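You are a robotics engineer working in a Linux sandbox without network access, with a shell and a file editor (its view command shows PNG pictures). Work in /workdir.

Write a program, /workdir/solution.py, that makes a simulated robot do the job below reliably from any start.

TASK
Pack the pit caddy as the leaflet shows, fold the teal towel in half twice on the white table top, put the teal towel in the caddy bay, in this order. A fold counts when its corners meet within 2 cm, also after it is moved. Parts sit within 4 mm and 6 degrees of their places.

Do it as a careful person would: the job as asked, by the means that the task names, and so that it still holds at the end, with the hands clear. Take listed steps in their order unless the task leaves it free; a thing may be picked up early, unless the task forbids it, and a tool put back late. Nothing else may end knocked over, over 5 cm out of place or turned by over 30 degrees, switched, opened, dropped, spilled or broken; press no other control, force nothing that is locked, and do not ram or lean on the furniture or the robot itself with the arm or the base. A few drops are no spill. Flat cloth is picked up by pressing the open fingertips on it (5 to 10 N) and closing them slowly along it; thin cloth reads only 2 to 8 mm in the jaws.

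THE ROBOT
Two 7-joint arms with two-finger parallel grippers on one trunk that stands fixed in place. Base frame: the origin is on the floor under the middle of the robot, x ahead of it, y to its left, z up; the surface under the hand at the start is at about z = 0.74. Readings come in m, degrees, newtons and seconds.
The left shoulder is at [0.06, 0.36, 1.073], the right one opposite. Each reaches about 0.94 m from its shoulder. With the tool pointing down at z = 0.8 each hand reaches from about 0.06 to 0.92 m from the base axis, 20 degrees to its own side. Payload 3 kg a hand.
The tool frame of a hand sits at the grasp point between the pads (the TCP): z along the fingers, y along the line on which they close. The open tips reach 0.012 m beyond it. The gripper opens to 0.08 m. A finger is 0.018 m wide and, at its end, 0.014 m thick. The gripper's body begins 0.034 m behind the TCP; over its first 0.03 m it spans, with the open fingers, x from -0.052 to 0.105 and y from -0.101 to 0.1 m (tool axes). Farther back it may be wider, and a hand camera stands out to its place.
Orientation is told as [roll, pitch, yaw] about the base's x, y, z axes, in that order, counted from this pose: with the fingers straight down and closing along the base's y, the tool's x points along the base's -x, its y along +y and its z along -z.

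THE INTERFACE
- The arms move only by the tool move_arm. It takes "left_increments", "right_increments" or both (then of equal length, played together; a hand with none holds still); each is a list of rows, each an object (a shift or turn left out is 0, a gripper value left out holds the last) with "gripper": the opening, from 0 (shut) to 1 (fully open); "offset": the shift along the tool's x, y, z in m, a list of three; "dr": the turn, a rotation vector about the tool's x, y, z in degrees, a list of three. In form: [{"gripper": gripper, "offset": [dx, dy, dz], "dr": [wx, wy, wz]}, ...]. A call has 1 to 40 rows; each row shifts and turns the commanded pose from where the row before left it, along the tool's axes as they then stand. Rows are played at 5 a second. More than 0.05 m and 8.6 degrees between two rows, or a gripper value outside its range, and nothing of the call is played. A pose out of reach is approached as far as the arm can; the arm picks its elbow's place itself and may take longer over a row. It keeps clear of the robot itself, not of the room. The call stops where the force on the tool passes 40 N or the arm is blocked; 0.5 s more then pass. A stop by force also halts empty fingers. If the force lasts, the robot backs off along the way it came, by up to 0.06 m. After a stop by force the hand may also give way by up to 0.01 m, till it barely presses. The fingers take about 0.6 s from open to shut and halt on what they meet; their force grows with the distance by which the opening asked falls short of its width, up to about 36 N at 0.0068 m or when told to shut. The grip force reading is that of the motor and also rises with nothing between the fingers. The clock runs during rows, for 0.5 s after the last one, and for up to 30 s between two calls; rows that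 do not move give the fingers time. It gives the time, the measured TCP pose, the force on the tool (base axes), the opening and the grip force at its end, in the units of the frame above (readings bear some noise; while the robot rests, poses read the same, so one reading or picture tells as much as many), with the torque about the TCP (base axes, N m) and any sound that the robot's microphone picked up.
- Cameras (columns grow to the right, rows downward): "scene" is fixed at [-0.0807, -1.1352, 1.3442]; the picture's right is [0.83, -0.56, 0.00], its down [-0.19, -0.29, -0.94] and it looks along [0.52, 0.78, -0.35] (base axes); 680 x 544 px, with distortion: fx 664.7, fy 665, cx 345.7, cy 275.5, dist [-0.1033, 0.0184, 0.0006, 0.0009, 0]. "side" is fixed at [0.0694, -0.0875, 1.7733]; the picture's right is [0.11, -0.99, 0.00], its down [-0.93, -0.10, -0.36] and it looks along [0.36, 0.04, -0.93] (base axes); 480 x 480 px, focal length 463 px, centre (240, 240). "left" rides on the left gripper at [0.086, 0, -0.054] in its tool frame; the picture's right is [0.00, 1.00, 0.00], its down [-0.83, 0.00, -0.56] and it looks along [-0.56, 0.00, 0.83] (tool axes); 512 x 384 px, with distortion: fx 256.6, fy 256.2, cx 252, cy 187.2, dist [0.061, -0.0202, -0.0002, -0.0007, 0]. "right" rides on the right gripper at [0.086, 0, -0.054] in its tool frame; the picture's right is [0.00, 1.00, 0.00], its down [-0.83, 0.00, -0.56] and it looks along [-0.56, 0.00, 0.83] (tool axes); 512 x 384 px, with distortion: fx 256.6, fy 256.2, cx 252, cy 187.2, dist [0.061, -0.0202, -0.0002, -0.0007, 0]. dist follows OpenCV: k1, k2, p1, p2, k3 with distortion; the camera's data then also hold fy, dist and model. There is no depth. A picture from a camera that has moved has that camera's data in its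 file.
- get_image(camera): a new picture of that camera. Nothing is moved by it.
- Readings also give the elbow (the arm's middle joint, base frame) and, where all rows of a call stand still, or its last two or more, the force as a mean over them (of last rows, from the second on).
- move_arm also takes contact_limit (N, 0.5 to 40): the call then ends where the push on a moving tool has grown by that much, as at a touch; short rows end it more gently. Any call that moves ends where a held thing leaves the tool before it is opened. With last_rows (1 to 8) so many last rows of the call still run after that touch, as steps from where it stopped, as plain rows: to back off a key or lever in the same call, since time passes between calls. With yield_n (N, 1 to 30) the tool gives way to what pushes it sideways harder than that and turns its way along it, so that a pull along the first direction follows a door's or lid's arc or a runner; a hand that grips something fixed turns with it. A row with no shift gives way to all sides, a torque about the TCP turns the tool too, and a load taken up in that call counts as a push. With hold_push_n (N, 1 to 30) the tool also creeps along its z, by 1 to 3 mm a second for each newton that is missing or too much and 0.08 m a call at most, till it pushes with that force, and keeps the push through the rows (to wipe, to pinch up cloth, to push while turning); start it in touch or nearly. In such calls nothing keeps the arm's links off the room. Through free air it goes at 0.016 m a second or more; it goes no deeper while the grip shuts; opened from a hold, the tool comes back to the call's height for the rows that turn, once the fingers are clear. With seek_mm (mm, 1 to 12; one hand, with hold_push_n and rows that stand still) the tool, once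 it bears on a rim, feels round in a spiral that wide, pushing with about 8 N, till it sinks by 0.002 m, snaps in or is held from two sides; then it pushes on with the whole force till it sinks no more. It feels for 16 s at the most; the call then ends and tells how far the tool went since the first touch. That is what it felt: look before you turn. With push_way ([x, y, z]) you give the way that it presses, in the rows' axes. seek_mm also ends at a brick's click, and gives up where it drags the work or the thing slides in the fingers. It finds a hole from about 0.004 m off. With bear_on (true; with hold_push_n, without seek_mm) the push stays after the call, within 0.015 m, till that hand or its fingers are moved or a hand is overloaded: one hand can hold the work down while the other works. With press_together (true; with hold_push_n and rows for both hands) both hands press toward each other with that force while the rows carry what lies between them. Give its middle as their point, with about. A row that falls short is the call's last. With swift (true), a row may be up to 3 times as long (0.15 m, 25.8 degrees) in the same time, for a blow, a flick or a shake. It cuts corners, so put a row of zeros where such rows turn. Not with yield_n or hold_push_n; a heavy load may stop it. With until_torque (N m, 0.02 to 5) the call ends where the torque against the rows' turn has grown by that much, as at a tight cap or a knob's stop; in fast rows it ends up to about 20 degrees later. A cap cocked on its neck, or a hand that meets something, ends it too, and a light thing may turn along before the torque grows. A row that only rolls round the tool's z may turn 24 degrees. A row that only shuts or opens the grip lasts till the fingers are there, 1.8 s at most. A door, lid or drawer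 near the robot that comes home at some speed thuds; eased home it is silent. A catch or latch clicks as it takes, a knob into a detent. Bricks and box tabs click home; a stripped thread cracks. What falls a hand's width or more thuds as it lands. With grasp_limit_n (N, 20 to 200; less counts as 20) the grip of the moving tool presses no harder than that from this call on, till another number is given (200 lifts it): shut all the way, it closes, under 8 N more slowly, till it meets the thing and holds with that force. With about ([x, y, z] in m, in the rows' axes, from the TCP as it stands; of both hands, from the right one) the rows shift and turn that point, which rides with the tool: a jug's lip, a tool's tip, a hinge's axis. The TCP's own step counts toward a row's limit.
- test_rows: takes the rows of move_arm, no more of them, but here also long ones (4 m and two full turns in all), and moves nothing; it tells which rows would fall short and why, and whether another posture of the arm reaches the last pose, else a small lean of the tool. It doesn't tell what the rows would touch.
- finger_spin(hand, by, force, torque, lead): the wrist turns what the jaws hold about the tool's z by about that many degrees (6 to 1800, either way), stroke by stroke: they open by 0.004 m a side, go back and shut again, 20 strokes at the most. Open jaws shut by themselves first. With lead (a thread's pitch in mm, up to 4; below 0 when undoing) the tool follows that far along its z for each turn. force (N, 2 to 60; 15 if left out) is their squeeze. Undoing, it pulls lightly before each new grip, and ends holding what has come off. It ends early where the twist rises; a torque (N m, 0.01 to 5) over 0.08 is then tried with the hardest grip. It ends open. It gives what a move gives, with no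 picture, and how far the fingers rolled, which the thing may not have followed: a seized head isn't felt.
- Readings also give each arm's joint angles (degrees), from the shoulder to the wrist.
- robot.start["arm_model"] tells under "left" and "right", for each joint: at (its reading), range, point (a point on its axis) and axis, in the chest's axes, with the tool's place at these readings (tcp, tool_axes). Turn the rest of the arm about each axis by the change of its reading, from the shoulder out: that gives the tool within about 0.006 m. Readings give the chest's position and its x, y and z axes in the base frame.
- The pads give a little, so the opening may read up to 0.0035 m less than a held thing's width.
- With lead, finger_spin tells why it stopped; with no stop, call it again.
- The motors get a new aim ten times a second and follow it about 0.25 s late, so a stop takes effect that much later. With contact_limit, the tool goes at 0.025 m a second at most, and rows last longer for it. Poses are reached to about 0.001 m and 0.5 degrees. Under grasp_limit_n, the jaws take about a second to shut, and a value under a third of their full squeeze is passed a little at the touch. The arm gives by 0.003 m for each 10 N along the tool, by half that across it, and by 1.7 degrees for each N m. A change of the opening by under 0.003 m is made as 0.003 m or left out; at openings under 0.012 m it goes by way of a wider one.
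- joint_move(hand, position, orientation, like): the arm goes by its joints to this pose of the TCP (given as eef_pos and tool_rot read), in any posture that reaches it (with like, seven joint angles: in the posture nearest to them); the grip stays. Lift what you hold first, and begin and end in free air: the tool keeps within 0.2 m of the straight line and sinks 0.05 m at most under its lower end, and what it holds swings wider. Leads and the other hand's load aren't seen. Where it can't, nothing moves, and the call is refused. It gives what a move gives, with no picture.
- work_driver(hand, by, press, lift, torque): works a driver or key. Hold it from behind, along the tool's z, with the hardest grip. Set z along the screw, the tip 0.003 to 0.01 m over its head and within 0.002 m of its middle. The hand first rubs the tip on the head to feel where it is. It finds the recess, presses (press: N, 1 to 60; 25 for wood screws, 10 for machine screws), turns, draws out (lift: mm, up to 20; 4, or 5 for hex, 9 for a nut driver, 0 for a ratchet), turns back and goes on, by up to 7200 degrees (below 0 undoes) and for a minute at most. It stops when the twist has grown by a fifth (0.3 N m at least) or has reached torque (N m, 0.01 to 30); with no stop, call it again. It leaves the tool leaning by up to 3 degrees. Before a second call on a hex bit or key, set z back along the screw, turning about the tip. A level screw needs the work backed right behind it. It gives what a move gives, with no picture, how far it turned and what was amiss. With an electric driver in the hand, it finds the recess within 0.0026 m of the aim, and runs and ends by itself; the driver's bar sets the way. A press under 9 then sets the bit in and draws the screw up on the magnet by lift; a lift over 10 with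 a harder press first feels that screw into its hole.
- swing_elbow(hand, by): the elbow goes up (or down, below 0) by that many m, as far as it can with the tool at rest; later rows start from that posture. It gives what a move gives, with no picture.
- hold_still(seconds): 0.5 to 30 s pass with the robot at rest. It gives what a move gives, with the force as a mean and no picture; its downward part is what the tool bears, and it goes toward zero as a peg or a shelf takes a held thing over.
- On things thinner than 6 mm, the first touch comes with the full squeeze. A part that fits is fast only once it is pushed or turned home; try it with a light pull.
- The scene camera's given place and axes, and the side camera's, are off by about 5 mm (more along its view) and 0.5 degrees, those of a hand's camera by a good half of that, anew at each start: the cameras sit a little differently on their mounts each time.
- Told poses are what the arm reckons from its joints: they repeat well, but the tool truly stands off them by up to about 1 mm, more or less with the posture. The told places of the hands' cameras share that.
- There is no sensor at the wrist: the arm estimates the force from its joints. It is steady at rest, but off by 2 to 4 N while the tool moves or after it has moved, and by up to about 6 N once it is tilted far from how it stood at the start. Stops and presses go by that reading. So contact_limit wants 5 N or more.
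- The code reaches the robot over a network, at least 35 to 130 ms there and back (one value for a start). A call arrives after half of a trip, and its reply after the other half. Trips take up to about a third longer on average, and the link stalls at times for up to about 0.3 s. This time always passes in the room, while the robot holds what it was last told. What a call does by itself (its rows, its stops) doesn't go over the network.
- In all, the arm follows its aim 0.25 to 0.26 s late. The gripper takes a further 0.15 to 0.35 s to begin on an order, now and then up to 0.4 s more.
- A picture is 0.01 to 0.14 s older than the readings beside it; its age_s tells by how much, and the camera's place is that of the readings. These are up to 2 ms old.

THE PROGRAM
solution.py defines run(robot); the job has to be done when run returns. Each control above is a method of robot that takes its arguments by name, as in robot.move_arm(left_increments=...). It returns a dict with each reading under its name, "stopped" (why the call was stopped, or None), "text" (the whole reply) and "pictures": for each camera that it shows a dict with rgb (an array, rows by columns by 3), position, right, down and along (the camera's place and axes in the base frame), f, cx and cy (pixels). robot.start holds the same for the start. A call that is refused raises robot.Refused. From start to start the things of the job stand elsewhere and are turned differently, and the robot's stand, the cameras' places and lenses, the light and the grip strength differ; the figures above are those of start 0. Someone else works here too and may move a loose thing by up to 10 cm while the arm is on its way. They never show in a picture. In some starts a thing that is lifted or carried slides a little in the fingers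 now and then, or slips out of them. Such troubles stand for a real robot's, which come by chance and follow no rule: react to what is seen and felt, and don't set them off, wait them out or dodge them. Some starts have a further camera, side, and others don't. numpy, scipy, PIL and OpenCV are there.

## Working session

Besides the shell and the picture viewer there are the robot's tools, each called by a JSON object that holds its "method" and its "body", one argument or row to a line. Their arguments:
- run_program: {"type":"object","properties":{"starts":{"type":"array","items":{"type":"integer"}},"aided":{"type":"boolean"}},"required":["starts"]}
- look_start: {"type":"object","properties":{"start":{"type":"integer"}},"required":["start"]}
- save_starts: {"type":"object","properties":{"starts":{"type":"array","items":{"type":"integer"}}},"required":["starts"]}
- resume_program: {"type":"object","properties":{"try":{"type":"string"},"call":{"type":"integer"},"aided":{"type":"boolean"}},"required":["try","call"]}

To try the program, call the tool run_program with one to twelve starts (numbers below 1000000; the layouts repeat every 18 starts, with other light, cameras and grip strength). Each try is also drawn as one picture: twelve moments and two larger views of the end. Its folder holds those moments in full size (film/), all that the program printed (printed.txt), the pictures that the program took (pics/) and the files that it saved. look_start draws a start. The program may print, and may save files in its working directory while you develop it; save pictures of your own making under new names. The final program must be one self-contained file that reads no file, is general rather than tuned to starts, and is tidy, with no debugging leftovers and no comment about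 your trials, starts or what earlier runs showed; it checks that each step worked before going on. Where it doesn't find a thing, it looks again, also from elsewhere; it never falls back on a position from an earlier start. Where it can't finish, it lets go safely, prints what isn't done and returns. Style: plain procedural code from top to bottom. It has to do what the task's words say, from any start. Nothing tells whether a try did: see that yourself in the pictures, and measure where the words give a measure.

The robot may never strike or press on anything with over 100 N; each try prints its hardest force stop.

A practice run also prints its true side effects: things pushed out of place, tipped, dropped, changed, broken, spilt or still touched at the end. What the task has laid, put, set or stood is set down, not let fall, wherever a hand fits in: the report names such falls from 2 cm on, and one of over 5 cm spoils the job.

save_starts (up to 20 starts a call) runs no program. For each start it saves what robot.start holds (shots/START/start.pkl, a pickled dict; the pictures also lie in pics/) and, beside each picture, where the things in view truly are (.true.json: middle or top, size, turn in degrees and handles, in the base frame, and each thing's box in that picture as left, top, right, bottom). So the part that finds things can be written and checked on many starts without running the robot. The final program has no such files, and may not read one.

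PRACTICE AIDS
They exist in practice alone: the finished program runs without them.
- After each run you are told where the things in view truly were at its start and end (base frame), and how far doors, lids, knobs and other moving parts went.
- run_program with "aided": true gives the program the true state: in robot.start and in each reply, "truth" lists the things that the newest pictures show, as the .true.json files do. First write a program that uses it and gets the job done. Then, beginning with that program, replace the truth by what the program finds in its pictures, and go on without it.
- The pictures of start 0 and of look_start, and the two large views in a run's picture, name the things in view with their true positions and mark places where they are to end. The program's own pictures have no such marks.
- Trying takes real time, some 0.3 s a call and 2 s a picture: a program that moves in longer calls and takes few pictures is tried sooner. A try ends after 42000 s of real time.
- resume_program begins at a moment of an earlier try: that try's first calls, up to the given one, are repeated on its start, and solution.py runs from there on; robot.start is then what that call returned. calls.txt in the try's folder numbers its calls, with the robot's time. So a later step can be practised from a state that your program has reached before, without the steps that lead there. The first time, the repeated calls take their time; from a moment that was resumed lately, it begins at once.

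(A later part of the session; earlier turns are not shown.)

```bash
cd /workdir; cat src/h_towel_see.py
```

```text
# ---------------------------------------------------------------- seeing the towel

TOWEL_LONG, TOWEL_SHORT = 0.389, 0.275
OUTLINE_GAP = 0.002


def plan_view(views, name, low, high, gap, height=0.002):
    """A layer as seen from above on a level: one map for each view, NaN where it doesn't show."""
    xs, ys = np.arange(low[0], high[0], gap), np.arange(low[1], high[1], gap)
    cells = lattice(xs, ys, [state["table"] + height])
    return np.array([sample(layer(view, name), project(view, cells)).reshape(len(xs), len(ys)) for view in views])


def towel_outline(views, low, high, gap=0.001, height=0.002):
    """The outline of the teal patch that the views agree on, counterclockwise; or None."""
    teal = np.nan_to_num(np.fmin.reduce(plan_view(views, "teal", low, high, gap, height)))
    teal = cv2.morphologyEx(cv2.GaussianBlur(teal, (0, 0), 0.8), cv2.MORPH_CLOSE, np.ones((5, 5), np.uint8))
    patches, _ = cv2.findContours(np.uint8(teal > 0.45), cv2.RETR_EXTERNAL, cv2.CHAIN_APPROX_NONE)
    patch = max(patches, key=cv2.contourArea, default=None)
    if patch is None or cv2.contourArea(patch) * gap ** 2 < 0.001:
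        return None
    line = ndimage.gaussian_filter1d(patch[:, 0, ::-1] * gap + np.asarray(low)[:2], 1.5, axis=0, mode="wrap")
    line = line[::int(np.sign(area_of(line)))]
    along = np.r_[0, np.cumsum(length(np.diff(line, axis=0)))]
    return np.c_[tuple(np.interp(np.arange(0, along[-1], OUTLINE_GAP), along, line[:, k]) for k in (0, 1))]


def area_of(outline):
    return np.sum(outline[:, 0] * np.roll(outline[:, 1], -1) - outline[:, 1] * np.roll(outline[:, 0], -1)) / 2


def left_of(way):
    return np.asarray(way)[..., ::-1] * [-1, 1]


def straight_run(points):
    """The line along which these points set out: a point on it, its way, and how far they keep to it."""
    for count in range(8, min(len(points), 30), 2):
        middle = points[2:count].mean(axis=0)
        way = unit((points[2:count] - middle).T @ np.arange(count - 2))
        if count > 8 and np.abs((points[2:count] - middle) @ left_of(way)).max() > 0.0015:
            break
        run = middle, way, count * OUTLINE_GAP
    return run


def flatness(views, tip, inward):
    """How evenly the cloth is shaded behind a corner, from 0 (in folds) to 1 (flat)."""
    reach, aside = lattice(span(0.012, 0.065, 0.003), span(-25, 25, 5)).T
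    points = np.c_[tip + reach[:, None] * direction(heading(inward) + aside), 0 * reach + state["table"] + 0.002]
    shades = [np.log(sample(cv2.GaussianBlur(layer(view, "bright"), (0, 0), 1), project(view, points)) + 0.001)
              for view in views]
    return ramp(np.mean([shade.std() for shade in shades if np.isfinite(shade).all()] or 1), 0.12, 0.06)


def corners_of(outline, views):
    """The outline's pointed places, those first that look most like a corner of the towel."""
    sharp, pointed = (wrap(heading(np.roll(outline, -reach, axis=0) - outline)
                           - heading(outline - np.roll(outline, reach, axis=0))) for reach in (8, 20))
    corners = []
    for index in np.flatnonzero((sharp > 25) & (sharp == ndimage.maximum_filter1d(sharp, 21, mode="wrap"))):
        onward = np.roll(outline, -index, axis=0)
        (a, way_a, run_a), (b, way_b, run_b) = straight_run(onward), straight_run(np.roll(onward[::-1], 1, axis=0))
        angle = (heading(way_b) - heading(way_a)) % 360
        tip = a + way_a * np.linalg.lstsq(np.c_[way_a, -way_b], b - a, rcond=None)[0][0]
        inward = direction(heading(way_a) + angle / 2)
        square = (np.exp(-((angle - 92) / 18) ** 2) * ramp(length(outline - tip).min(), 0.008, 0.004)
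                  * (0.4 + 0.3 * ramp(run_a, 0.016, 0.05) + 0.3 * ramp(run_b, 0.016, 0.05)))
        if square < 0.25:
            tip, inward = onward[0], left_of(unit(onward[12] - onward[-12]))
        even = flatness(views, tip, inward)
        score = max(square * (0.35 + 0.65 * even), 0.08 + 0.17 * ramp(pointed[index], 30, 120))
        puckered = any(length(tip - spot) < 0.07 for spot in state["released"])
        corners.append({"tip": tip, "inward": inward, "square": square > 0.25, "flat": even > 0.4, "index": index,
                        "score": score * (0.6 if puckered else 1.0)})
    return sorted(corners, key=lambda corner: -corner["score"])


def edge_between(outline, first, second):
    """How straight the outline runs from one corner to the other, from 0 to 1."""
    stretch = np.roll(outline, -first["index"], axis=0)[:(second["index"] - first["index"]) % len(outline)]
    off = (stretch - first["tip"]) @ left_of(unit(second["tip"] - first["tip"]))
    return ramp(np.abs(off).max(), 0.035, 0.012)


def rectangle_of(outline):
    """The four corners of the outline's straight sides, counterclockwise from a long side; and its worst stray."""
    corners = cv2.boxPoints(cv2.minAreaRect(np.float32(outline))).astype(float)
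    corners = corners[::int(np.sign(area_of(corners)))]
    if length(corners[1] - corners[0]) < length(corners[2] - corners[1]):
        corners = np.roll(corners, 1, axis=0)
    for _ in range(3):
        normals = left_of(unit(np.roll(corners, -1, axis=0) - corners))
        off = dot(outline[:, None] - corners, normals)
        side = off.argmin(axis=1)
        lines = [cv2.fitLine(np.float32(outline[side == k] * 1000), cv2.DIST_HUBER, 0, 0.01, 0.01).ravel()
                 for k in range(4) if np.sum(side == k) > 5]
        if len(lines) < 4:
            break
        corners = np.array([a[2:] + a[:2] * np.linalg.lstsq(np.c_[a[:2], -b[:2]], b[2:] - a[2:], rcond=None)[0][0]
                            for a, b in zip(np.roll(lines, 1, axis=0), lines)], float) / 1000
    missing = length(outline[:, None] - corners).min(axis=0).max()
    return corners, max(np.abs(off.min(axis=1)).max(), missing * 0.7)


def clean_edge(outline, way):
    """The two corners of a long side of the towel that lies flat to beyond the middle, counterclockwise; or None.

    A hem that was held may be tucked under a little, so only the side that trailed along this way counts,
    unless the towel shows its full width.
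    """
    corners = rectangle_of(outline)[0]
    for first, second in (corners[:2], corners[2:]):
        ahead = unit(second - first)
        along, depth = (outline - first) @ ahead, (outline - first) @ left_of(ahead)
        flanks = [along[(depth > 0.02) & (depth < TOWEL_SHORT / 2 + 0.025) & (side * (along - TOWEL_LONG / 2) > 0)]
                  for side in (-1, 1)]
        if min(map(len, flanks)) < 50 or max(map(np.ptp, flanks)) > 0.02:
            continue
        start, end = map(np.median, flanks)
        base = depth[(depth < 0.1) & (along > start + 0.025) & (along < end - 0.025)]
        trailed = way is not None and left_of(ahead) @ way > 0.7
        tucked = TOWEL_SHORT - np.median(depth[depth > 0.19].tolist() or 0)
        ends = first + start * ahead, first + end * ahead
        if (abs(end - start - TOWEL_LONG) < 0.018 and len(base) and np.abs(base).max() < 0.011
                and all(length(outline - corner).min() < 0.013 for corner in ends)
                and -0.02 < tucked < (0.068 if trailed else 0.008)):
            return ends
    return None


def loop_of(outline, way, along, across, ragged):
    """The middle and the outward way of the folded side that led along this way; None unless the fold is neat.

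    Neat is a rectangle of about this size along that side and across it. If the corners of the
    layers don't meet, one layer stands out and the rectangle is too large or too ragged.
    """
    corners, stray = rectangle_of(outline)
    sides = np.roll(corners, -1, axis=0) - corners
    lead = (-left_of(unit(sides)) @ way).argmax()
    excess = length(np.roll(sides, -lead, axis=0)) - [along, across] * 2
    if stray > ragged or excess.max() > 0.010 or excess.min() < -0.021:
        return None
    outward = unit(-left_of(sides[lead] - sides[lead - 2]))
    return corners.mean(axis=0) + outward * ((corners[lead] + sides[lead] / 2 - corners.mean(axis=0)) @ outward), outward


def edge_near(view, spot, outward):
    """The towel's edge where it is expected at this spot, as seen from near; None if it isn't there."""
    steps = np.arange(-0.025, 0.0251, 0.0005)
    spots = spot + steps[:, None, None] * outward + span(-0.015, 0.015, 0.003)[:, None] * left_of(outward)
    points = np.dstack([spots, np.full(spots.shape[:2], state["table"] + 0.003)])
    teal = np.nan_to_num(sample(layer(view, "teal"), project(view, points))) > 0.45
    if teal[:20].mean() < 0.7 or teal[-20:].mean() > 0.3:
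        return None
    return spot + outward * np.median(steps[-1 - teal[::-1].argmax(axis=0)])


def work_area():
    """The low and high corner of the part of the table where the towel is looked for."""
    x, y = state["walls"] - ROOM
    return np.array([state.get("front", x - 0.30), y - 0.95]), np.array([x + 0.48, y + 0.2])


def centre_of(outline):
    return (outline.min(axis=0) + outline.max(axis=0)) / 2


def front_edge(views):
    """Where the white table top begins."""
    x, y = state["walls"] - ROOM
    white = np.nan_to_num(plan_view(views, "white", [x - 0.3, y - 0.65], [x, y - 0.2], 0.002)).max(axis=0)
    return x - 0.294 + 0.002 * np.flatnonzero(white.mean(axis=1) < 0.3).max(initial=0)


def chart_table(robot):
    """Notes where the towel and the other heap of cloth lie, and how much room each spot of the table has."""
    x, y = state["walls"] - ROOM
    spots = (("right", 0.0, -0.88, 20), ("right", 0.1, -0.5, 5), ("left", 0.0, -0.3, 20))
    views = [look_from(robot, hand, np.array([x + ahead, y + aside, state["table"] + 0.36, 0, pitch, 0]))
             for hand, ahead, aside, pitch in spots]
    state.setdefault("front", front_edge(views))
    low, high = work_area()
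    outline = towel_outline(views, low, high)
    if outline is None:
        raise Unfinished("the towel was not found")
    state["towel"] = centre_of(outline)
    cells = lattice(np.arange(low[0], high[0], 0.01), np.arange(low[1], high[1], 0.01), [state["table"]])
    state["heaps"] = {"shirt": heap_cloud(views, "yellow", cells[cells[:, 1] < y - 0.25], 0.14)}
    bare = np.nan_to_num([plan_view(views, name, low, high, 0.01) for name in ("white", "teal")]).max(axis=(0, 1))
    bare = ndimage.binary_closing(np.pad(bare > 0.4, 2), iterations=2)
    to_rim = ndimage.distance_transform_edt(bare)[2:-2, 2:-2] * 0.01 - 0.02
    to_things = cKDTree(obstacles()[:, :2]).query(cells[:, :2])[0].reshape(to_rim.shape)
    state["room"] = np.minimum(2 * to_rim, to_things)


def room_at(spots):
    return np.nan_to_num(sample(state["room"].T, (spots[..., :2] - work_area()[0]) / 0.01))


def stand_back(robot):
    """Takes the hands up and away from each other, and raises the elbows."""
    aims = state["aim"]
    apart = min(aims["left"][1] - aims["right"][1] - 0.34, 0)
    ways = {hand: [np.r_[aims[hand][0], aims[hand][1] + share * apart * (hand == "right"),
                         max(aims[hand][2], state["table"] + height), aims[hand][3:]]
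                   for share, height in ((0.3, 0.16), (1, SAFE_HEIGHT))] for hand in HANDS}
    if move(robot, ways):
        for hand in HANDS[::-1] * 2:
            go(robot, hand, ways[hand][1], step=0.02)
    for hand in HANDS:
        note(robot.swing_elbow(hand=hand, by=0.2))
    unwind(robot)


def see_towel(robot):
    """Looks at the towel from two sides; returns its outline and its likely corners."""
    def vantage():
        return np.clip(state["towel"], [0.45, -0.4], [0.6, 0.15])

    for _ in range(3):
        stand_back(robot)
        x, y = vantage()
        poses = {hand: np.array([x - 0.09 * side, y + 0.145 * side, state["table"] + 0.36, 0, -3, -90 * side])
                 for hand, side in SIDE.items()}
        if move(robot, abreast(poses), opening=0.08):
            park(robot)
        views = [look(robot, hand) for hand in HANDS]
        outline = towel_outline(views, *work_area())
        if outline is None:
            chart_table(robot)
            continue
        state["towel"] = centre_of(outline)
        if abs(vantage()[1] - y) < max(0.26 - np.ptp(outline[:, 1]) / 2, 0.035):
            break
    if outline is None:
        raise Unfinished("the towel was not found")
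    return outline, corners_of(outline, views)
```

```bash
cd /workdir; sed -n 1,110p w/src_bak_064/j_fold.py; cat src/c_move.py
```

```text
# ---------------------------------------------------------------- folding the towel
# Each fold is made by lifting the towel along its fold line, so that the halves hang side by side,
# and sweeping it down on the table with the fold leading.

# The towel after each fold: its size along the fold and across it, and how ragged its outline may be.
STRIP = (TOWEL_LONG + 0.003, TOWEL_SHORT / 2, 0.0095)
PACKET = (TOWEL_SHORT / 2 + 0.002, TOWEL_LONG / 2 + 0.007, 0.0044)
SWEEP_SLIP = 0.006  # The half that lands on top gains this much in the sweep.
RIDGE_LIFT, RIDGE_REACH, RIDGE_TIPS, RIDGE_SLOPE = 0.085, 0.108, 0.05, 17
GATE = np.array([BAY[0], -CADDY_HALF[1] - 0.065])
SCOOP_OPENING, SCOOP_ROLL = 0.03, 7


def sweep_course(hang, end):
    return np.array([[0, hang + 0.025], [0.8 * hang, 0.72 * hang], [1.45 * hang, end + 0.01], [1.45 * hang + 0.02, end]])


def ridge_ways(first, loop, outward):
    """The poses for the second fold: one hand pinches the loop and lifts it, the other takes the ridge that rises."""
    second, out = OTHER[first], np.concatenate([outward, np.zeros(outward.shape[:-1] + (4,))], -1)
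    pinch = fingertips_down(loop + 0.004 * outward, wrist_yaw(first, loop, heading(-outward))[0], -15)
    take = raised(fingertips_down(loop - RIDGE_REACH * outward,
                                  wrist_yaw(second, loop, heading(outward))[0], -33), RIDGE_TIPS)
    lifted = pinch + [0, 0, RIDGE_LIFT, 0, -5, 0]
    return {first: np.stack([pinch, lifted, lifted], -2),
            second: np.stack([raised(take, 0.06) - 0.07 * out, raised(take, 0.04) - 0.04 * out, take], -2)}


def ridge_effort(first, loop, outward):
    crossed = np.maximum(-SIDE[first] * outward[..., 1] - 0.35, 0)
    return np.maximum(effort(ridge_ways(first, loop, outward)), 0.6 + 0.39 * cramped(first, loop)) + 10 * crossed


def strip_lays(leads, pitches, spacing):
    """The ways of laying the first fold, rated also by how well the second one can follow."""
    course = sweep_course(TOWEL_SHORT / 2 - 0.02, 0.012)
    frames, costs = free_frames(np.arange(-60, 61, 10), leads, course, TOWEL_LONG + 0.02)
    if len(frames):
        later = np.min([ridge_effort(hand, frames[:, :2] + 0.015 * travel(frames), travel(frames)) for hand in HANDS], 0)
        behind = frames[:, None, :2] + np.array([[-0.28], [-0.2], [0.12]]) * travel(frames)[:, None]
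        crowded = cKDTree(obstacles()).query(np.insert(behind, 2, state["table"] + 0.1, axis=2))[0].min(axis=1) < 0.05
        costs += 2 * np.maximum(later, 0.6) + 2 * (later > 1) + crowded
    return rate_lays(frames, costs, pitches, spacing, course)


def fold_along(robot, first, second):
    """Folds the spread towel along its length, given the corners of its flat side; False if the arms can't."""
    inward, cloud = left_of(unit(second - first)), obstacles()
    ends = dict(zip(HANDS, sorted((first, second), key=lambda end: -end[1])))
    across = unit(ends["left"] - ends["right"])
    onward = np.sign(-left_of(across) @ inward)

    def pose_at(hand, edge, pitch):
        spot = edge - SIDE[hand] * across * 0.012
        return fingertips_down(spot, wrist_yaw(hand, spot, heading(across) - 90 - 90 * SIDE[hand])[0], pitch)

    def poses_for(pitches, depth):
        return {hand: pose_at(hand, ends[hand] + depth * inward, pitches[hand]) for hand in HANDS}

    options = [dict(zip(HANDS, pitches)) for pitches in lattice(NIP_PITCHES, NIP_PITCHES)]
    for pitches in sorted(options, key=lambda pitches: max(effort(approach(poses_for(pitches, STRIP[1]))), 0.6)):
        lays = strip_lays([-1, 1], pitches, TOWEL_LONG - 0.04)
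        poses = poses_for(pitches, STRIP[1])
        if lays and free_hands(poses.values(), cloud) and can_approach(robot, poses):
            break
    else:
        return False
    lead = min(lays, key=lambda lay: lay[0] + 0.4 * (lay[1][3] != onward))[1][3]
    depth = TOWEL_SHORT / 2 - SWEEP_SLIP * lead * onward
    if move(robot, approach(poses_for(pitches, depth)), opening=NIP_OPENING):
        return True
    for hand in HANDS:
        view, outward = look(robot, hand), SIDE[hand] * across
        edge, base = edge_near(view, ends[hand] + depth * inward, outward), edge_near(view, ends[hand] - 0.03 * outward, -inward)
        if edge is None or base is None:
            return True
        poses[hand] = pose_at(hand, edge + 0.7 * inward * ((base - ends[hand]) @ inward), pitches[hand])
    if not take_cloth(robot, poses):
        return True
    if lift(robot, HANDS, 0.185):
        spacing = pull_taut(robot, TOWEL_LONG)
        if all(map(has_cloth, HANDS)) and lay_down(robot, strip_lays([lead], pitches, spacing), HANDS):
            leave_cloth(robot, HANDS)
            state.update(folds=1, towel=state["towel"] - 0.05 * state["way"])
            return True
    give_up(robot)
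    return True


def packet_lays(pitches, spacing):
    """The ways of laying the second fold so that it points at the end of the caddy's bay."""
    course = sweep_course(TOWEL_LONG / 2 - 0.022, 0.014)
    before, aside, askew, lead = lattice(span(0.07, 0.19, 0.02), span(-0.04, 0.1, 0.02), np.arange(-30, 31, 10), [-1, 1]).T
    way = direction(state["caddy"][2] + 90 + askew)
    ends = in_caddy(GATE)[:2] - way * before[:, None] - left_of(way) * aside[:, None]
    frames = np.c_[ends, heading(way * lead[:, None]), lead]
    rim = lattice(np.linspace(-course[-1, 0], 0, 4), [-0.08, 0.08])
    room = room_at(ends[:, None] + way[:, None] * rim[:, :1] + left_of(way)[:, None] * rim[:, 1:]).min(axis=1)
    swing = np.abs(frames[:, 2] + 90 - heading(state["aim"]["left"] - state["aim"]["right"]) % 360)
    costs = 0.006 * np.abs(askew) + 0.5 * np.abs(aside) / before + 0.001 * np.abs(wrap(swing)) + 3 * np.abs(before - 0.12)
    fit = (room > 0.01) & (np.abs(frames[:, 2]) < 115) & (np.abs(aside) < 0.6 * before)
    return rate_lays(frames[fit], costs[fit], pitches, spacing, course, apart=0.04)


def take_ridge(robot, first, loop, outward):
    """Gets hold of the strip's fold line with both hands and brings it level; False if a hand misses."""
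    second, ways = OTHER[first], ridge_ways(first, loop, outward)
    if not nip(robot, first, ways[first][0]) or not has_cloth(first, 4) or go(robot, first, ways[first][1], step=0.01):


# ---------------------------------------------------------------- moving

def note(reply, exact=()):
    """Keeps the readings, and from them the estimate of each hand's commanded pose."""
    state["reply"] = reply
    for hand in HANDS:
        pose = np.array(list(reply[hand + "_eef_pos"]) + list(reply[hand + "_tool_rot"]), float)
        aim = state["aim"].get(hand, pose)
        pose[3:] = aim[3:] + wrap(pose[3:] - aim[3:])
        error = pose - aim
        near = np.linalg.norm(error[:3]) < 0.002 and np.abs(error[3:]).max() < 0.8
        state["aim"][hand] = aim + error * (0.25 if near and hand not in exact else 1.0)
        state["pose"][hand] = pose
        state["width"][hand] = reply[hand + "_gripper_width"]


def rows_through(poses):
    """The rows that lead from the first pose through the others."""
    rows = []
    for a, b in zip(poses, poses[1:]):
        axes = tool_axes(a)
        twist = Rotation.from_matrix(axes.T @ tool_axes(b)).as_rotvec(degrees=True)
        rows.append({"offset": (axes.T @ (b[:3] - a[:3])).tolist(), "dr": twist.tolist()})
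    return rows


def fine_paths(ways, step, swing):
    """Each hand's waypoints cut into equally many steps, from its commanded pose on."""
    paths = {hand: [state["aim"][hand]] for hand in ways}
    for goals in zip(*ways.values()):
        gaps = [np.asarray(goal, float) - paths[hand][-1] for hand, goal in zip(ways, goals)]
        count = max(max(np.linalg.norm(gap[:3]) / step, np.hypot(abs(gap[3]) + abs(gap[5]), gap[4]) / swing)
                    for gap in gaps)
        for hand, goal in zip(ways, goals):
            paths[hand] += list(segment(paths[hand][-1], goal, max(int(np.ceil(count)), 1) + 1)[1:])
    return paths


def mind_elbow(robot, hand):
    """Raises an elbow that has swung outward, away from the wall beside the robot."""
    astray = np.array(state["reply"][hand + "_elbow"]) - arm_points(hand, state["pose"][hand])[0]
    if SIDE[hand] * astray[1] > 0.07:
        note(robot.swing_elbow(hand=hand, by=0.2))


def move(robot, ways, step=0.04, opening=None, **options):
    """Moves hands through their waypoints together; returns why it stopped, or None."""
    paths, batch = fine_paths(ways, step, 7.5), 10 if step >= 0.02 else 40
    for first in range(0, len(next(iter(paths.values()))) - 1, batch):
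        rows = {}
        for hand, path in paths.items():
            stretch = path[first:first + batch + 1]
            rows[hand + "_increments"] = rows_through(stretch)
            if opening is not None:
                rows[hand + "_increments"][0]["gripper"] = float(np.clip(opening / 0.08, 0, 1))
            state["aim"][hand] = stretch[-1]
        reply = robot.move_arm(**rows, **options)
        note(reply, exact=ways if reply["stopped"] else ())
        for hand in ways if step > 0.01 and not options else ():
            mind_elbow(robot, hand)
        if reply["stopped"] or "out of reach" in reply["text"]:
            return reply["stopped"] or "out of reach"
    return None


def go(robot, hand, *poses, **options):
    return move(robot, {hand: poses}, **options)


def trust_readings(*hands):
    """Counts the next move from the measured pose, which takes out the arm's steady error."""
    for hand in hands:
        state["aim"][hand] = state["pose"][hand].copy()


def set_jaws(robot, hand, opening, **options):
    note(robot.move_arm(**{hand + "_increments": [{"gripper": float(np.clip(opening / 0.08, 0, 1))}]}, **options))
    return state["width"][hand]


def in_reach(robot, ways):
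    """Whether the arms can follow these waypoints from where they are."""
    paths = fine_paths(ways, 1.0, 45.0)
    try:
        reply = robot.test_rows(**{hand + "_increments": rows_through(path) for hand, path in paths.items()})
    except robot.Refused:
        return False
    return "fall short" not in reply["text"]


def at_height(pose, height):
    return np.r_[pose[:2], state["table"] + height, pose[3:]]


def raised(pose, by):
    return np.asarray(pose, float) + [0, 0, by, 0, 0, 0]


SHOULDERS = {"left": np.array([0.06, 0.36, 1.073]), "right": np.array([0.06, -0.36, 1.073])}
SIDE = {"left": 1.0, "right": -1.0}


def wrist_yaw(hand, place, yaw):
    """The yaw as the wrist can reach it at this place, and how many degrees it has to spare."""
    middle = heading(np.asarray(place)[..., :2] - SHOULDERS[hand][:2]) - 45.0 * SIDE[hand]
    off = wrap(yaw - middle)
    return middle + off, 164.0 - np.abs(off)


def strain(hand, poses):
    """How awkward poses are for the arm, from 0 (easy) to 1 and more (not to be used)."""
    fingers = tool_axes(poses)[..., 2]
    wrist = poses[..., :3] - 0.207 * fingers - SHOULDERS[hand]
    stretch = length(wrist)
    bend = 10 + 100 * stretch - np.degrees(np.arcsin(dot(fingers[..., :2], unit(wrist[..., :2]))))
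    return np.max([0 * stretch, (stretch - 0.68) / 0.11, (0.42 - stretch) / 0.12, (40 - bend) / 20,
                   (60 - wrist_yaw(hand, poses, poses[..., 5])[1]) / 45], axis=0)


ARM_RADII = np.array([0.08, 0.08, 0.08, 0.08, 0.075, 0.06, 0.05, 0.035, 0.035, 0.025])


def arm_points(hand, poses):
    """Points along an arm whose elbow is up, from the elbow to the hand's camera."""
    across, along, fingers = np.moveaxis(tool_axes(poses), -1, 0)
    flange = poses[..., :3] - 0.207 * fingers - SHOULDERS[hand]
    wrist = flange - 0.088 * unit(flange - dot(flange, fingers)[..., None] * fingers)
    reach, line = length(wrist)[..., None], unit(wrist)
    out = (0.327 ** 2 - 0.393 ** 2 + reach ** 2) / (2 * reach)
    elbow = out * line + np.sqrt(np.maximum(0.327 ** 2 - out ** 2, 0)) * unit(UP - line[..., 2:] * line)
    palm = flange + 0.13 * fingers
    points = [*np.linspace(elbow, wrist, 5), flange, flange + 0.07 * fingers,
              palm + 0.07 * along, palm - 0.07 * along, palm + 0.09 * across]
    return np.stack(points, -2) + SHOULDERS[hand]


def effort(ways, apart=0.09):
    """The worst strain along the hands' ways; it counts too if the arms aren't this far apart."""
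    worst = [strain(hand, poses) for hand, poses in ways.items()]
    if len(ways) == 2:
        left, right = (arm_points(hand, ways[hand]) for hand in HANDS)
        gaps = length(left[..., None, :] - right[..., None, :, :]) - ARM_RADII - ARM_RADII[:, None]
        worst.append((apart - gaps.min(axis=(-2, -1))) / 0.08)
    return np.max(worst, axis=(0, -1))


def hand_blocks(opening):
    """The hand as boxes in its tool frame: low corners and high corners."""
    half = opening / 2
    blocks = [([-0.020, -0.102, -0.055], [0.020, 0.102, -0.034]),
              ([-0.030, -0.103, -0.125], [0.030, 0.103, -0.055]),
              ([-0.052, -0.030, -0.090], [-0.030, 0.030, -0.050]),
              ([0.072, -0.016, -0.082], [0.108, 0.016, -0.043]),
              ([0.030, -0.007, -0.105], [0.060, 0.007, -0.079]),
              ([0.060, -0.007, -0.090], [0.080, 0.007, -0.069]),
              ([-0.060, -0.090, -0.170], [0.060, 0.090, -0.125]),
              ([-0.075, -0.075, -0.290], [0.075, 0.075, -0.170])]
    for thick, top, bottom in ((0.015, -0.008, 0.012), (0.019, -0.014, -0.008), (0.023, -0.02, -0.014),
                               (0.027, -0.034, -0.02)):
        blocks.append(([-0.010, half, top], [0.010, half + thick, bottom]))
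        blocks.append(([-0.010, -half - thick, top], [0.010, -half, bottom]))
    return np.array(blocks, np.float32).transpose(1, 0, 2)


def clearance(pose, opening, cloud):
    """The least distance from the hand at this pose to the cloud's points; 0 at the table or a wall."""
    axes = tool_axes(pose)
    low, high = hand_blocks(opening)
    middles, sizes = pose[:3] + (low + high) / 2 @ axes.T, (high - low) / 2 @ np.abs(axes.T)
    if (middles - sizes)[:, 2].min() < state["table"] + 0.001 or ((middles + sizes)[:, :2] > state["walls"]).any():
        return 0.0
    local = ((cloud - pose[:3]) @ axes).astype(np.float32)
    local = local[(np.abs(local[:, :2]).max(axis=1) < 0.14) & (local[:, 2] < 0.045)]
    if not len(local):
        return 0.03
    outside = np.maximum(np.maximum(low - local[:, None], local[:, None] - high), 0)
    return min(0.03, float(np.sqrt((outside ** 2).sum(axis=2).min())))
```

```bash
cd /workdir
cat w/dev.py; echo -----; cat w/e3.py; cat build.sh; cat w/show.sh; cat src/y_run.py
```

```text
# ---------------- DEV instrumentation (not part of the final program)
import pickle as _pk, time as _tm, traceback as _tb, sys as _sys
np.set_printoptions(suppress=True, precision=4, linewidth=250)
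_D = {"n": 0, "depth": 0, "looks": 0}
def _fmt(x):
    if isinstance(x, dict):
        if "foot" in x: return "<%s %s %s z%s y%.0f%s>" % (x["colour"], x["kind"], (x["foot"]*1000).round(1), np.degrees(x["axes"][:2,2]).round(1), heading(x["axes"][:,0]), " s%.2f" % x["score"] if "score" in x else "")
        if "raw" in x: return "view%s" % x.get("id", "")
        if "spot" in x: return "seat(%s %s %.3f)" % (x["colour"], x["kind"], x["rest"])
        return "{" + ",".join("%s:%s" % (k, _fmt(v)) for k, v in x.items()) + "}"
    if isinstance(x, np.ndarray): return str(x.round(4)) if x.size < 13 else "arr%s" % (x.shape,)
    if isinstance(x, (list, tuple)): return "[" + ", ".join(map(_fmt, x[:12])) + "]"
    if isinstance(x, (float, np.floating)): return "%.4g" % x
    if hasattr(x, "move_arm"): return ""
    return str(x)
def log(*a):
    with open("log.txt", "a") as f: f.write("%4d %6.1f %s%s\n" % (_D["n"], state.get("reply", {}).get("t", 0), " " * _D["depth"], " ".join(map(_fmt, a))))
def _wrap(name, args=True, pre=False, extra=None):
    f = globals().get(name)
    if f is None: return
    def g(*a, **k):
        if pre: log(">", name, *(a if args else ()))
        _D["depth"] += 1; t = _tm.process_time()
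        try: r = f(*a, **k)
        finally: _D["depth"] -= 1
        log(name, *(a if args and not pre else ()), "->", r, *(extra() if extra else ()), "cpu%.1f" % (_tm.process_time() - t) if _tm.process_time() - t > 1 else "")
        return r
    globals()[name] = g
_look = look
def look(robot, hand):
    v = _look(robot, hand); _D["looks"] += 1; v["id"] = "%d%s" % (_D["n"], hand[0])
    p = _D["pic"]
    with open("looks%s.pkl" % (_D["looks"] // 100 or ""), "ab") as f:
        _pk.dump(dict(n=_D["n"], hand=hand, by=_sys._getframe(1).f_code.co_name, pic={k: x for k, x in p.items() if k != "rgb"}, png=cv2.imencode(".png", p["rgb"])[1], pose=v["pose"], width=state["width"][hand], mount=state["mount"].get(hand), truth=_D.get("truth"),
                      state={k: x for k, x in state.items() if k not in ("views", "reply", "heaps")}), f)
    return v
class _Robot:
    def __init__(s, r): s.r = r; s.start = r.start; s.Refused = r.Refused
    def __getattr__(s, name):
        f = getattr(s.r, name)
        def g(**k):
            _D["n"] += 1
            try: r = f(**k)
            except s.Refused as e: log("REFUSED", name, str(e)[:200]); raise
            if "truth" in r: _D["truth"] = r["truth"]
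            if name == "get_image": _D["pic"] = r["pictures"][k["camera"]]
            elif name in ("swing_elbow", "joint_move"): log("SWING" if name[0] == "s" else "UNWIND", _sys._getframe(1).f_code.co_name, k["hand"], state["reply"][k["hand"] + "_elbow"], r[k["hand"] + "_elbow"], np.round(state["reply"][k["hand"] + "_joint angles"]), np.round(r[k["hand"] + "_joint angles"]))
            elif name == "test_rows":
                if "fall short" in r["text"]: log("short:", r["text"][:130].replace("\n", " "))
            else:
                snd = [l for l in r["text"].splitlines() if "sound" in l.lower() or "heard" in l.lower()]
                extra = [l for l in r["text"].splitlines() if "out of reach" in l or (l.split(":")[0] not in r and not l.startswith(("chest", "left_", "right_", "t:")))]
                if "blocked" in str(r.get("stopped")): log("BLOCK", r["left_elbow"], r["right_elbow"], np.round(r["left_joint angles"]), np.round(r["right_joint angles"]))
                if extra and not r.get("stopped"): log("TEXT", " | ".join(extra)[:400])
                if r.get("stopped") or snd or "contact_limit" in k or "hold_push_n" in k:
                    log("STOP" if r.get("stopped") else "move", str(r.get("stopped")).replace("the force on the tool changed by as much as was asked","touch")[:330], snd, *[(h[0], np.array(r[h + "_eef_pos"]), np.array(r[h + "_force"]), r[h + "_gripper_width"], *((np.array(r[h + "_torque"]), np.array(r[h + "_tool_rot"])) if "hold_push_n" in k else ())) for h in HANDS if h + "_increments" in k])
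            return r
        return g
for _n in ("find_caddy", "find_leaflet", "find_mount", "nothing_moved", "in_reach"): _wrap(_n, args=False)
for _n in ("refit_caddy",): _wrap(_n)
for _n in ("check_grip", "set_jaws"): _wrap(_n)
_wrap("plan_transfer", args=False)
for _n in ("fill_seat", "pick_up", "insert", "shift", "set_down"): _wrap(_n, pre=True)
_wrap("survey", extra=lambda: (len(state["views"]), state["parts"]))
_pl = part_likeness
def part_likeness(views, part, *a, **k):
    r = _pl(views, part, *a, **k)
    if _sys._getframe(1).f_code.co_name in ("pick_up", "fill_seat") or (_sys._getframe(1).f_code.co_name == "nothing_moved" and r < 0.5): log("likeness", views, part, r)
    return r
_run = run
def run(robot):
    try: _run(_Robot(robot))
    except Exception: log(_tb.format_exc()); print(_tb.format_exc()[-600:])
    log("END", [s["filled"] for s in state["seats"]]); _pk.dump({k: x for k, x in state.items() if k not in ("views", "reply")}, open("state.pkl", "wb"))
    print("calls", _D["n"], "looks", _D["looks"], "filled", sum(s["filled"] for s in state["seats"]))
for _n in ("plan_lift", "clean_edge"): _wrap(_n, args=False)
_wrap("reach_lay", args=False, extra=lambda: (state["way"], state["aim"]["left"].round(2), state["aim"]["right"].round(2)))
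_wrap("nip", extra=lambda: (state["width"],))
for _n in ("pull_taut", "edge_near"): _wrap(_n)
for _n in ("fold_along", "fold_across", "take_ridge", "draw_packet", "give_up"): _wrap(_n, pre=True)
_wrap("lift_towel", args=False, pre=True); _wrap("lay_flat", pre=True)
_lo = loop_of
def loop_of(o, *a):
    r = _lo(o, *a); c, st = rectangle_of(o); log("RECT", (length(np.roll(c, -1, 0) - c) * 1000).round(), round(st * 1000, 1), "->", r); return r

_wrap("take_corner", args=False)
def plane_img(v, lo, hi, res=.001):
    P = np.stack(np.broadcast_arrays(np.arange(hi[0], lo[0], -res)[:, None], np.arange(hi[1], lo[1], -res)[None], .742), -1)
    uv = project(v, P).astype(np.float32)
    return np.uint8(255 * np.clip(cv2.remap(v["rgb"], uv[..., 0], uv[..., 1], cv2.INTER_CUBIC)[:, :, ::-1] * .7, 0, 1) ** .7).copy()
def save_img(tag, im):
    _D["snaps"] = _D.get("snaps", 0) + 1; cv2.imwrite("s%02d_%s.png" % (_D["snaps"], tag), im)
def truth_corners():
    t = [t for t in (_D.get("truth") or []) if "towel" in t["name"]]
    return np.array(t[0]["own_corners"]) if t else None
def draw_outline(views, o, tag="see"):
    mid = (o.min(0) + o.max(0)) / 2; lo, hi, res = mid - .26, mid + .26, .0012
    im = plane_img(min(views, key=lambda v: length(v["at"][:2] - mid)), lo, hi, res)
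    px = lambda p: (int((hi[1] - p[1]) / res), int((hi[0] - p[0]) / res))
    for p in o[::2]: cv2.circle(im, px(p), 0, (0, 255, 255), -1)
    for c in corners_of(o, views)[:7]:
        cv2.line(im, px(c["tip"]), px(c["tip"] + .03 * c["inward"]), (0, 0, 255), 1); cv2.putText(im, "%.2f%s" % (c["score"], "f" * int(c["flat"])), px(c["tip"] - .02 * c["inward"] + [0, .015]), 0, .45, (0, 0, 200), 1)
    tc = truth_corners()
    if tc is not None:
        for k, p in enumerate(tc): cv2.circle(im, px(p), 3, (255, 0, 255), 1); cv2.putText(im, str(k), px(p + [0, -.005, 0]), 0, .4, (255, 0, 255), 1)
        log("TRUE", tc.ravel(), np.array([length(tc[i] - tc[j]) for i, j in ((0, 1), (1, 2), (2, 3), (3, 0), (0, 2), (1, 3))]).round(3))
    cv2.putText(im, "n%d mid %.2f %.2f area %.4f" % (_D["n"], *mid, area_of(o)), (4, im.shape[0] - 6), 0, .45, (255, 0, 0), 1)
    save_img(tag, im)
_to = towel_outline
def towel_outline(views, *a, **k):
    o = _to(views, *a, **k)
    if o is not None and _sys._getframe(1).f_code.co_name in ("see_towel", "see_packet"): draw_outline(views, o)
    return o

_pl2 = plan_lift
def plan_lift(robot, o, cs):
    picks, poses = _pl2(robot, o, cs)
    name = "s%02d_see.png" % _D["snaps"]; im = cv2.imread(name); hi = centre_of(o) + .26
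    px = lambda p: (int((hi[1] - p[1]) / .0012), int((hi[0] - p[0]) / .0012))
    for p in poses.values():
        for s in (-1, 1): cv2.circle(im, px(p[:2] + s * .032 * direction(p[5] + 90)), 5, (255, 255, 255), 2)
    cv2.imwrite(name, im); return picks, poses

def scene_snap(robot, tag):
    im = robot.get_image(camera="scene")["pictures"]["scene"]["rgb"][:, :, ::-1]
    cv2.imwrite("h%02d_%s.jpg" % (_D.get("snaps", 0), tag), im)
_ho = hang_out
def hang_out(robot, hands):
    r = _ho(robot, hands); log("HANG", r, state["width"])
    if _D.get("shake_snaps"): scene_snap(robot, "b")
    return r
_wrap("fold_down", args=False, pre=True); _wrap("corner_near")
-----

# ---- batch: fewer rounds
_ft = pack_towel
def pack_towel(robot):
    state["rounds"] = 38; log("PACKED"); _D["shake_snaps"] = True
    _ft(robot); log("DONE")
#!/bin/bash
# ./build.sh [extra files...]  -> solution.py
cd /workdir && python3 w/lint.py && cat src/*.py "$@" > solution.py && python3 -c "import solution" && wc -l solution.py
#!/bin/bash
# show.sh [cols] [scale] [glob]: log + montage of the newest run
d=$(ls -d /workdir/runs/* | tail -1); cd $d; echo $d; cut -c1-${W:-420} log.txt | tail -${N:-40}
python3 /workdir/w/mont.py /workdir/w/a.png ${1:-3} ${2:-0.8} ${3:-s??_*.png}


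def run(robot):
    state.update(aim={}, pose={}, width={}, mount={}, table=0.74, seats=make_seats(), parts=[], heaps={},
                 folds=0, way=None, released=[], spacing=0.0, rounds=0, dice=np.random.default_rng(0))
    note(robot.start)
    try:
        first_looks(robot)
        pack_caddy(robot)
        pack_towel(robot)
    except Unfinished as trouble:
        print("Not done:", trouble)
    park(robot)
```

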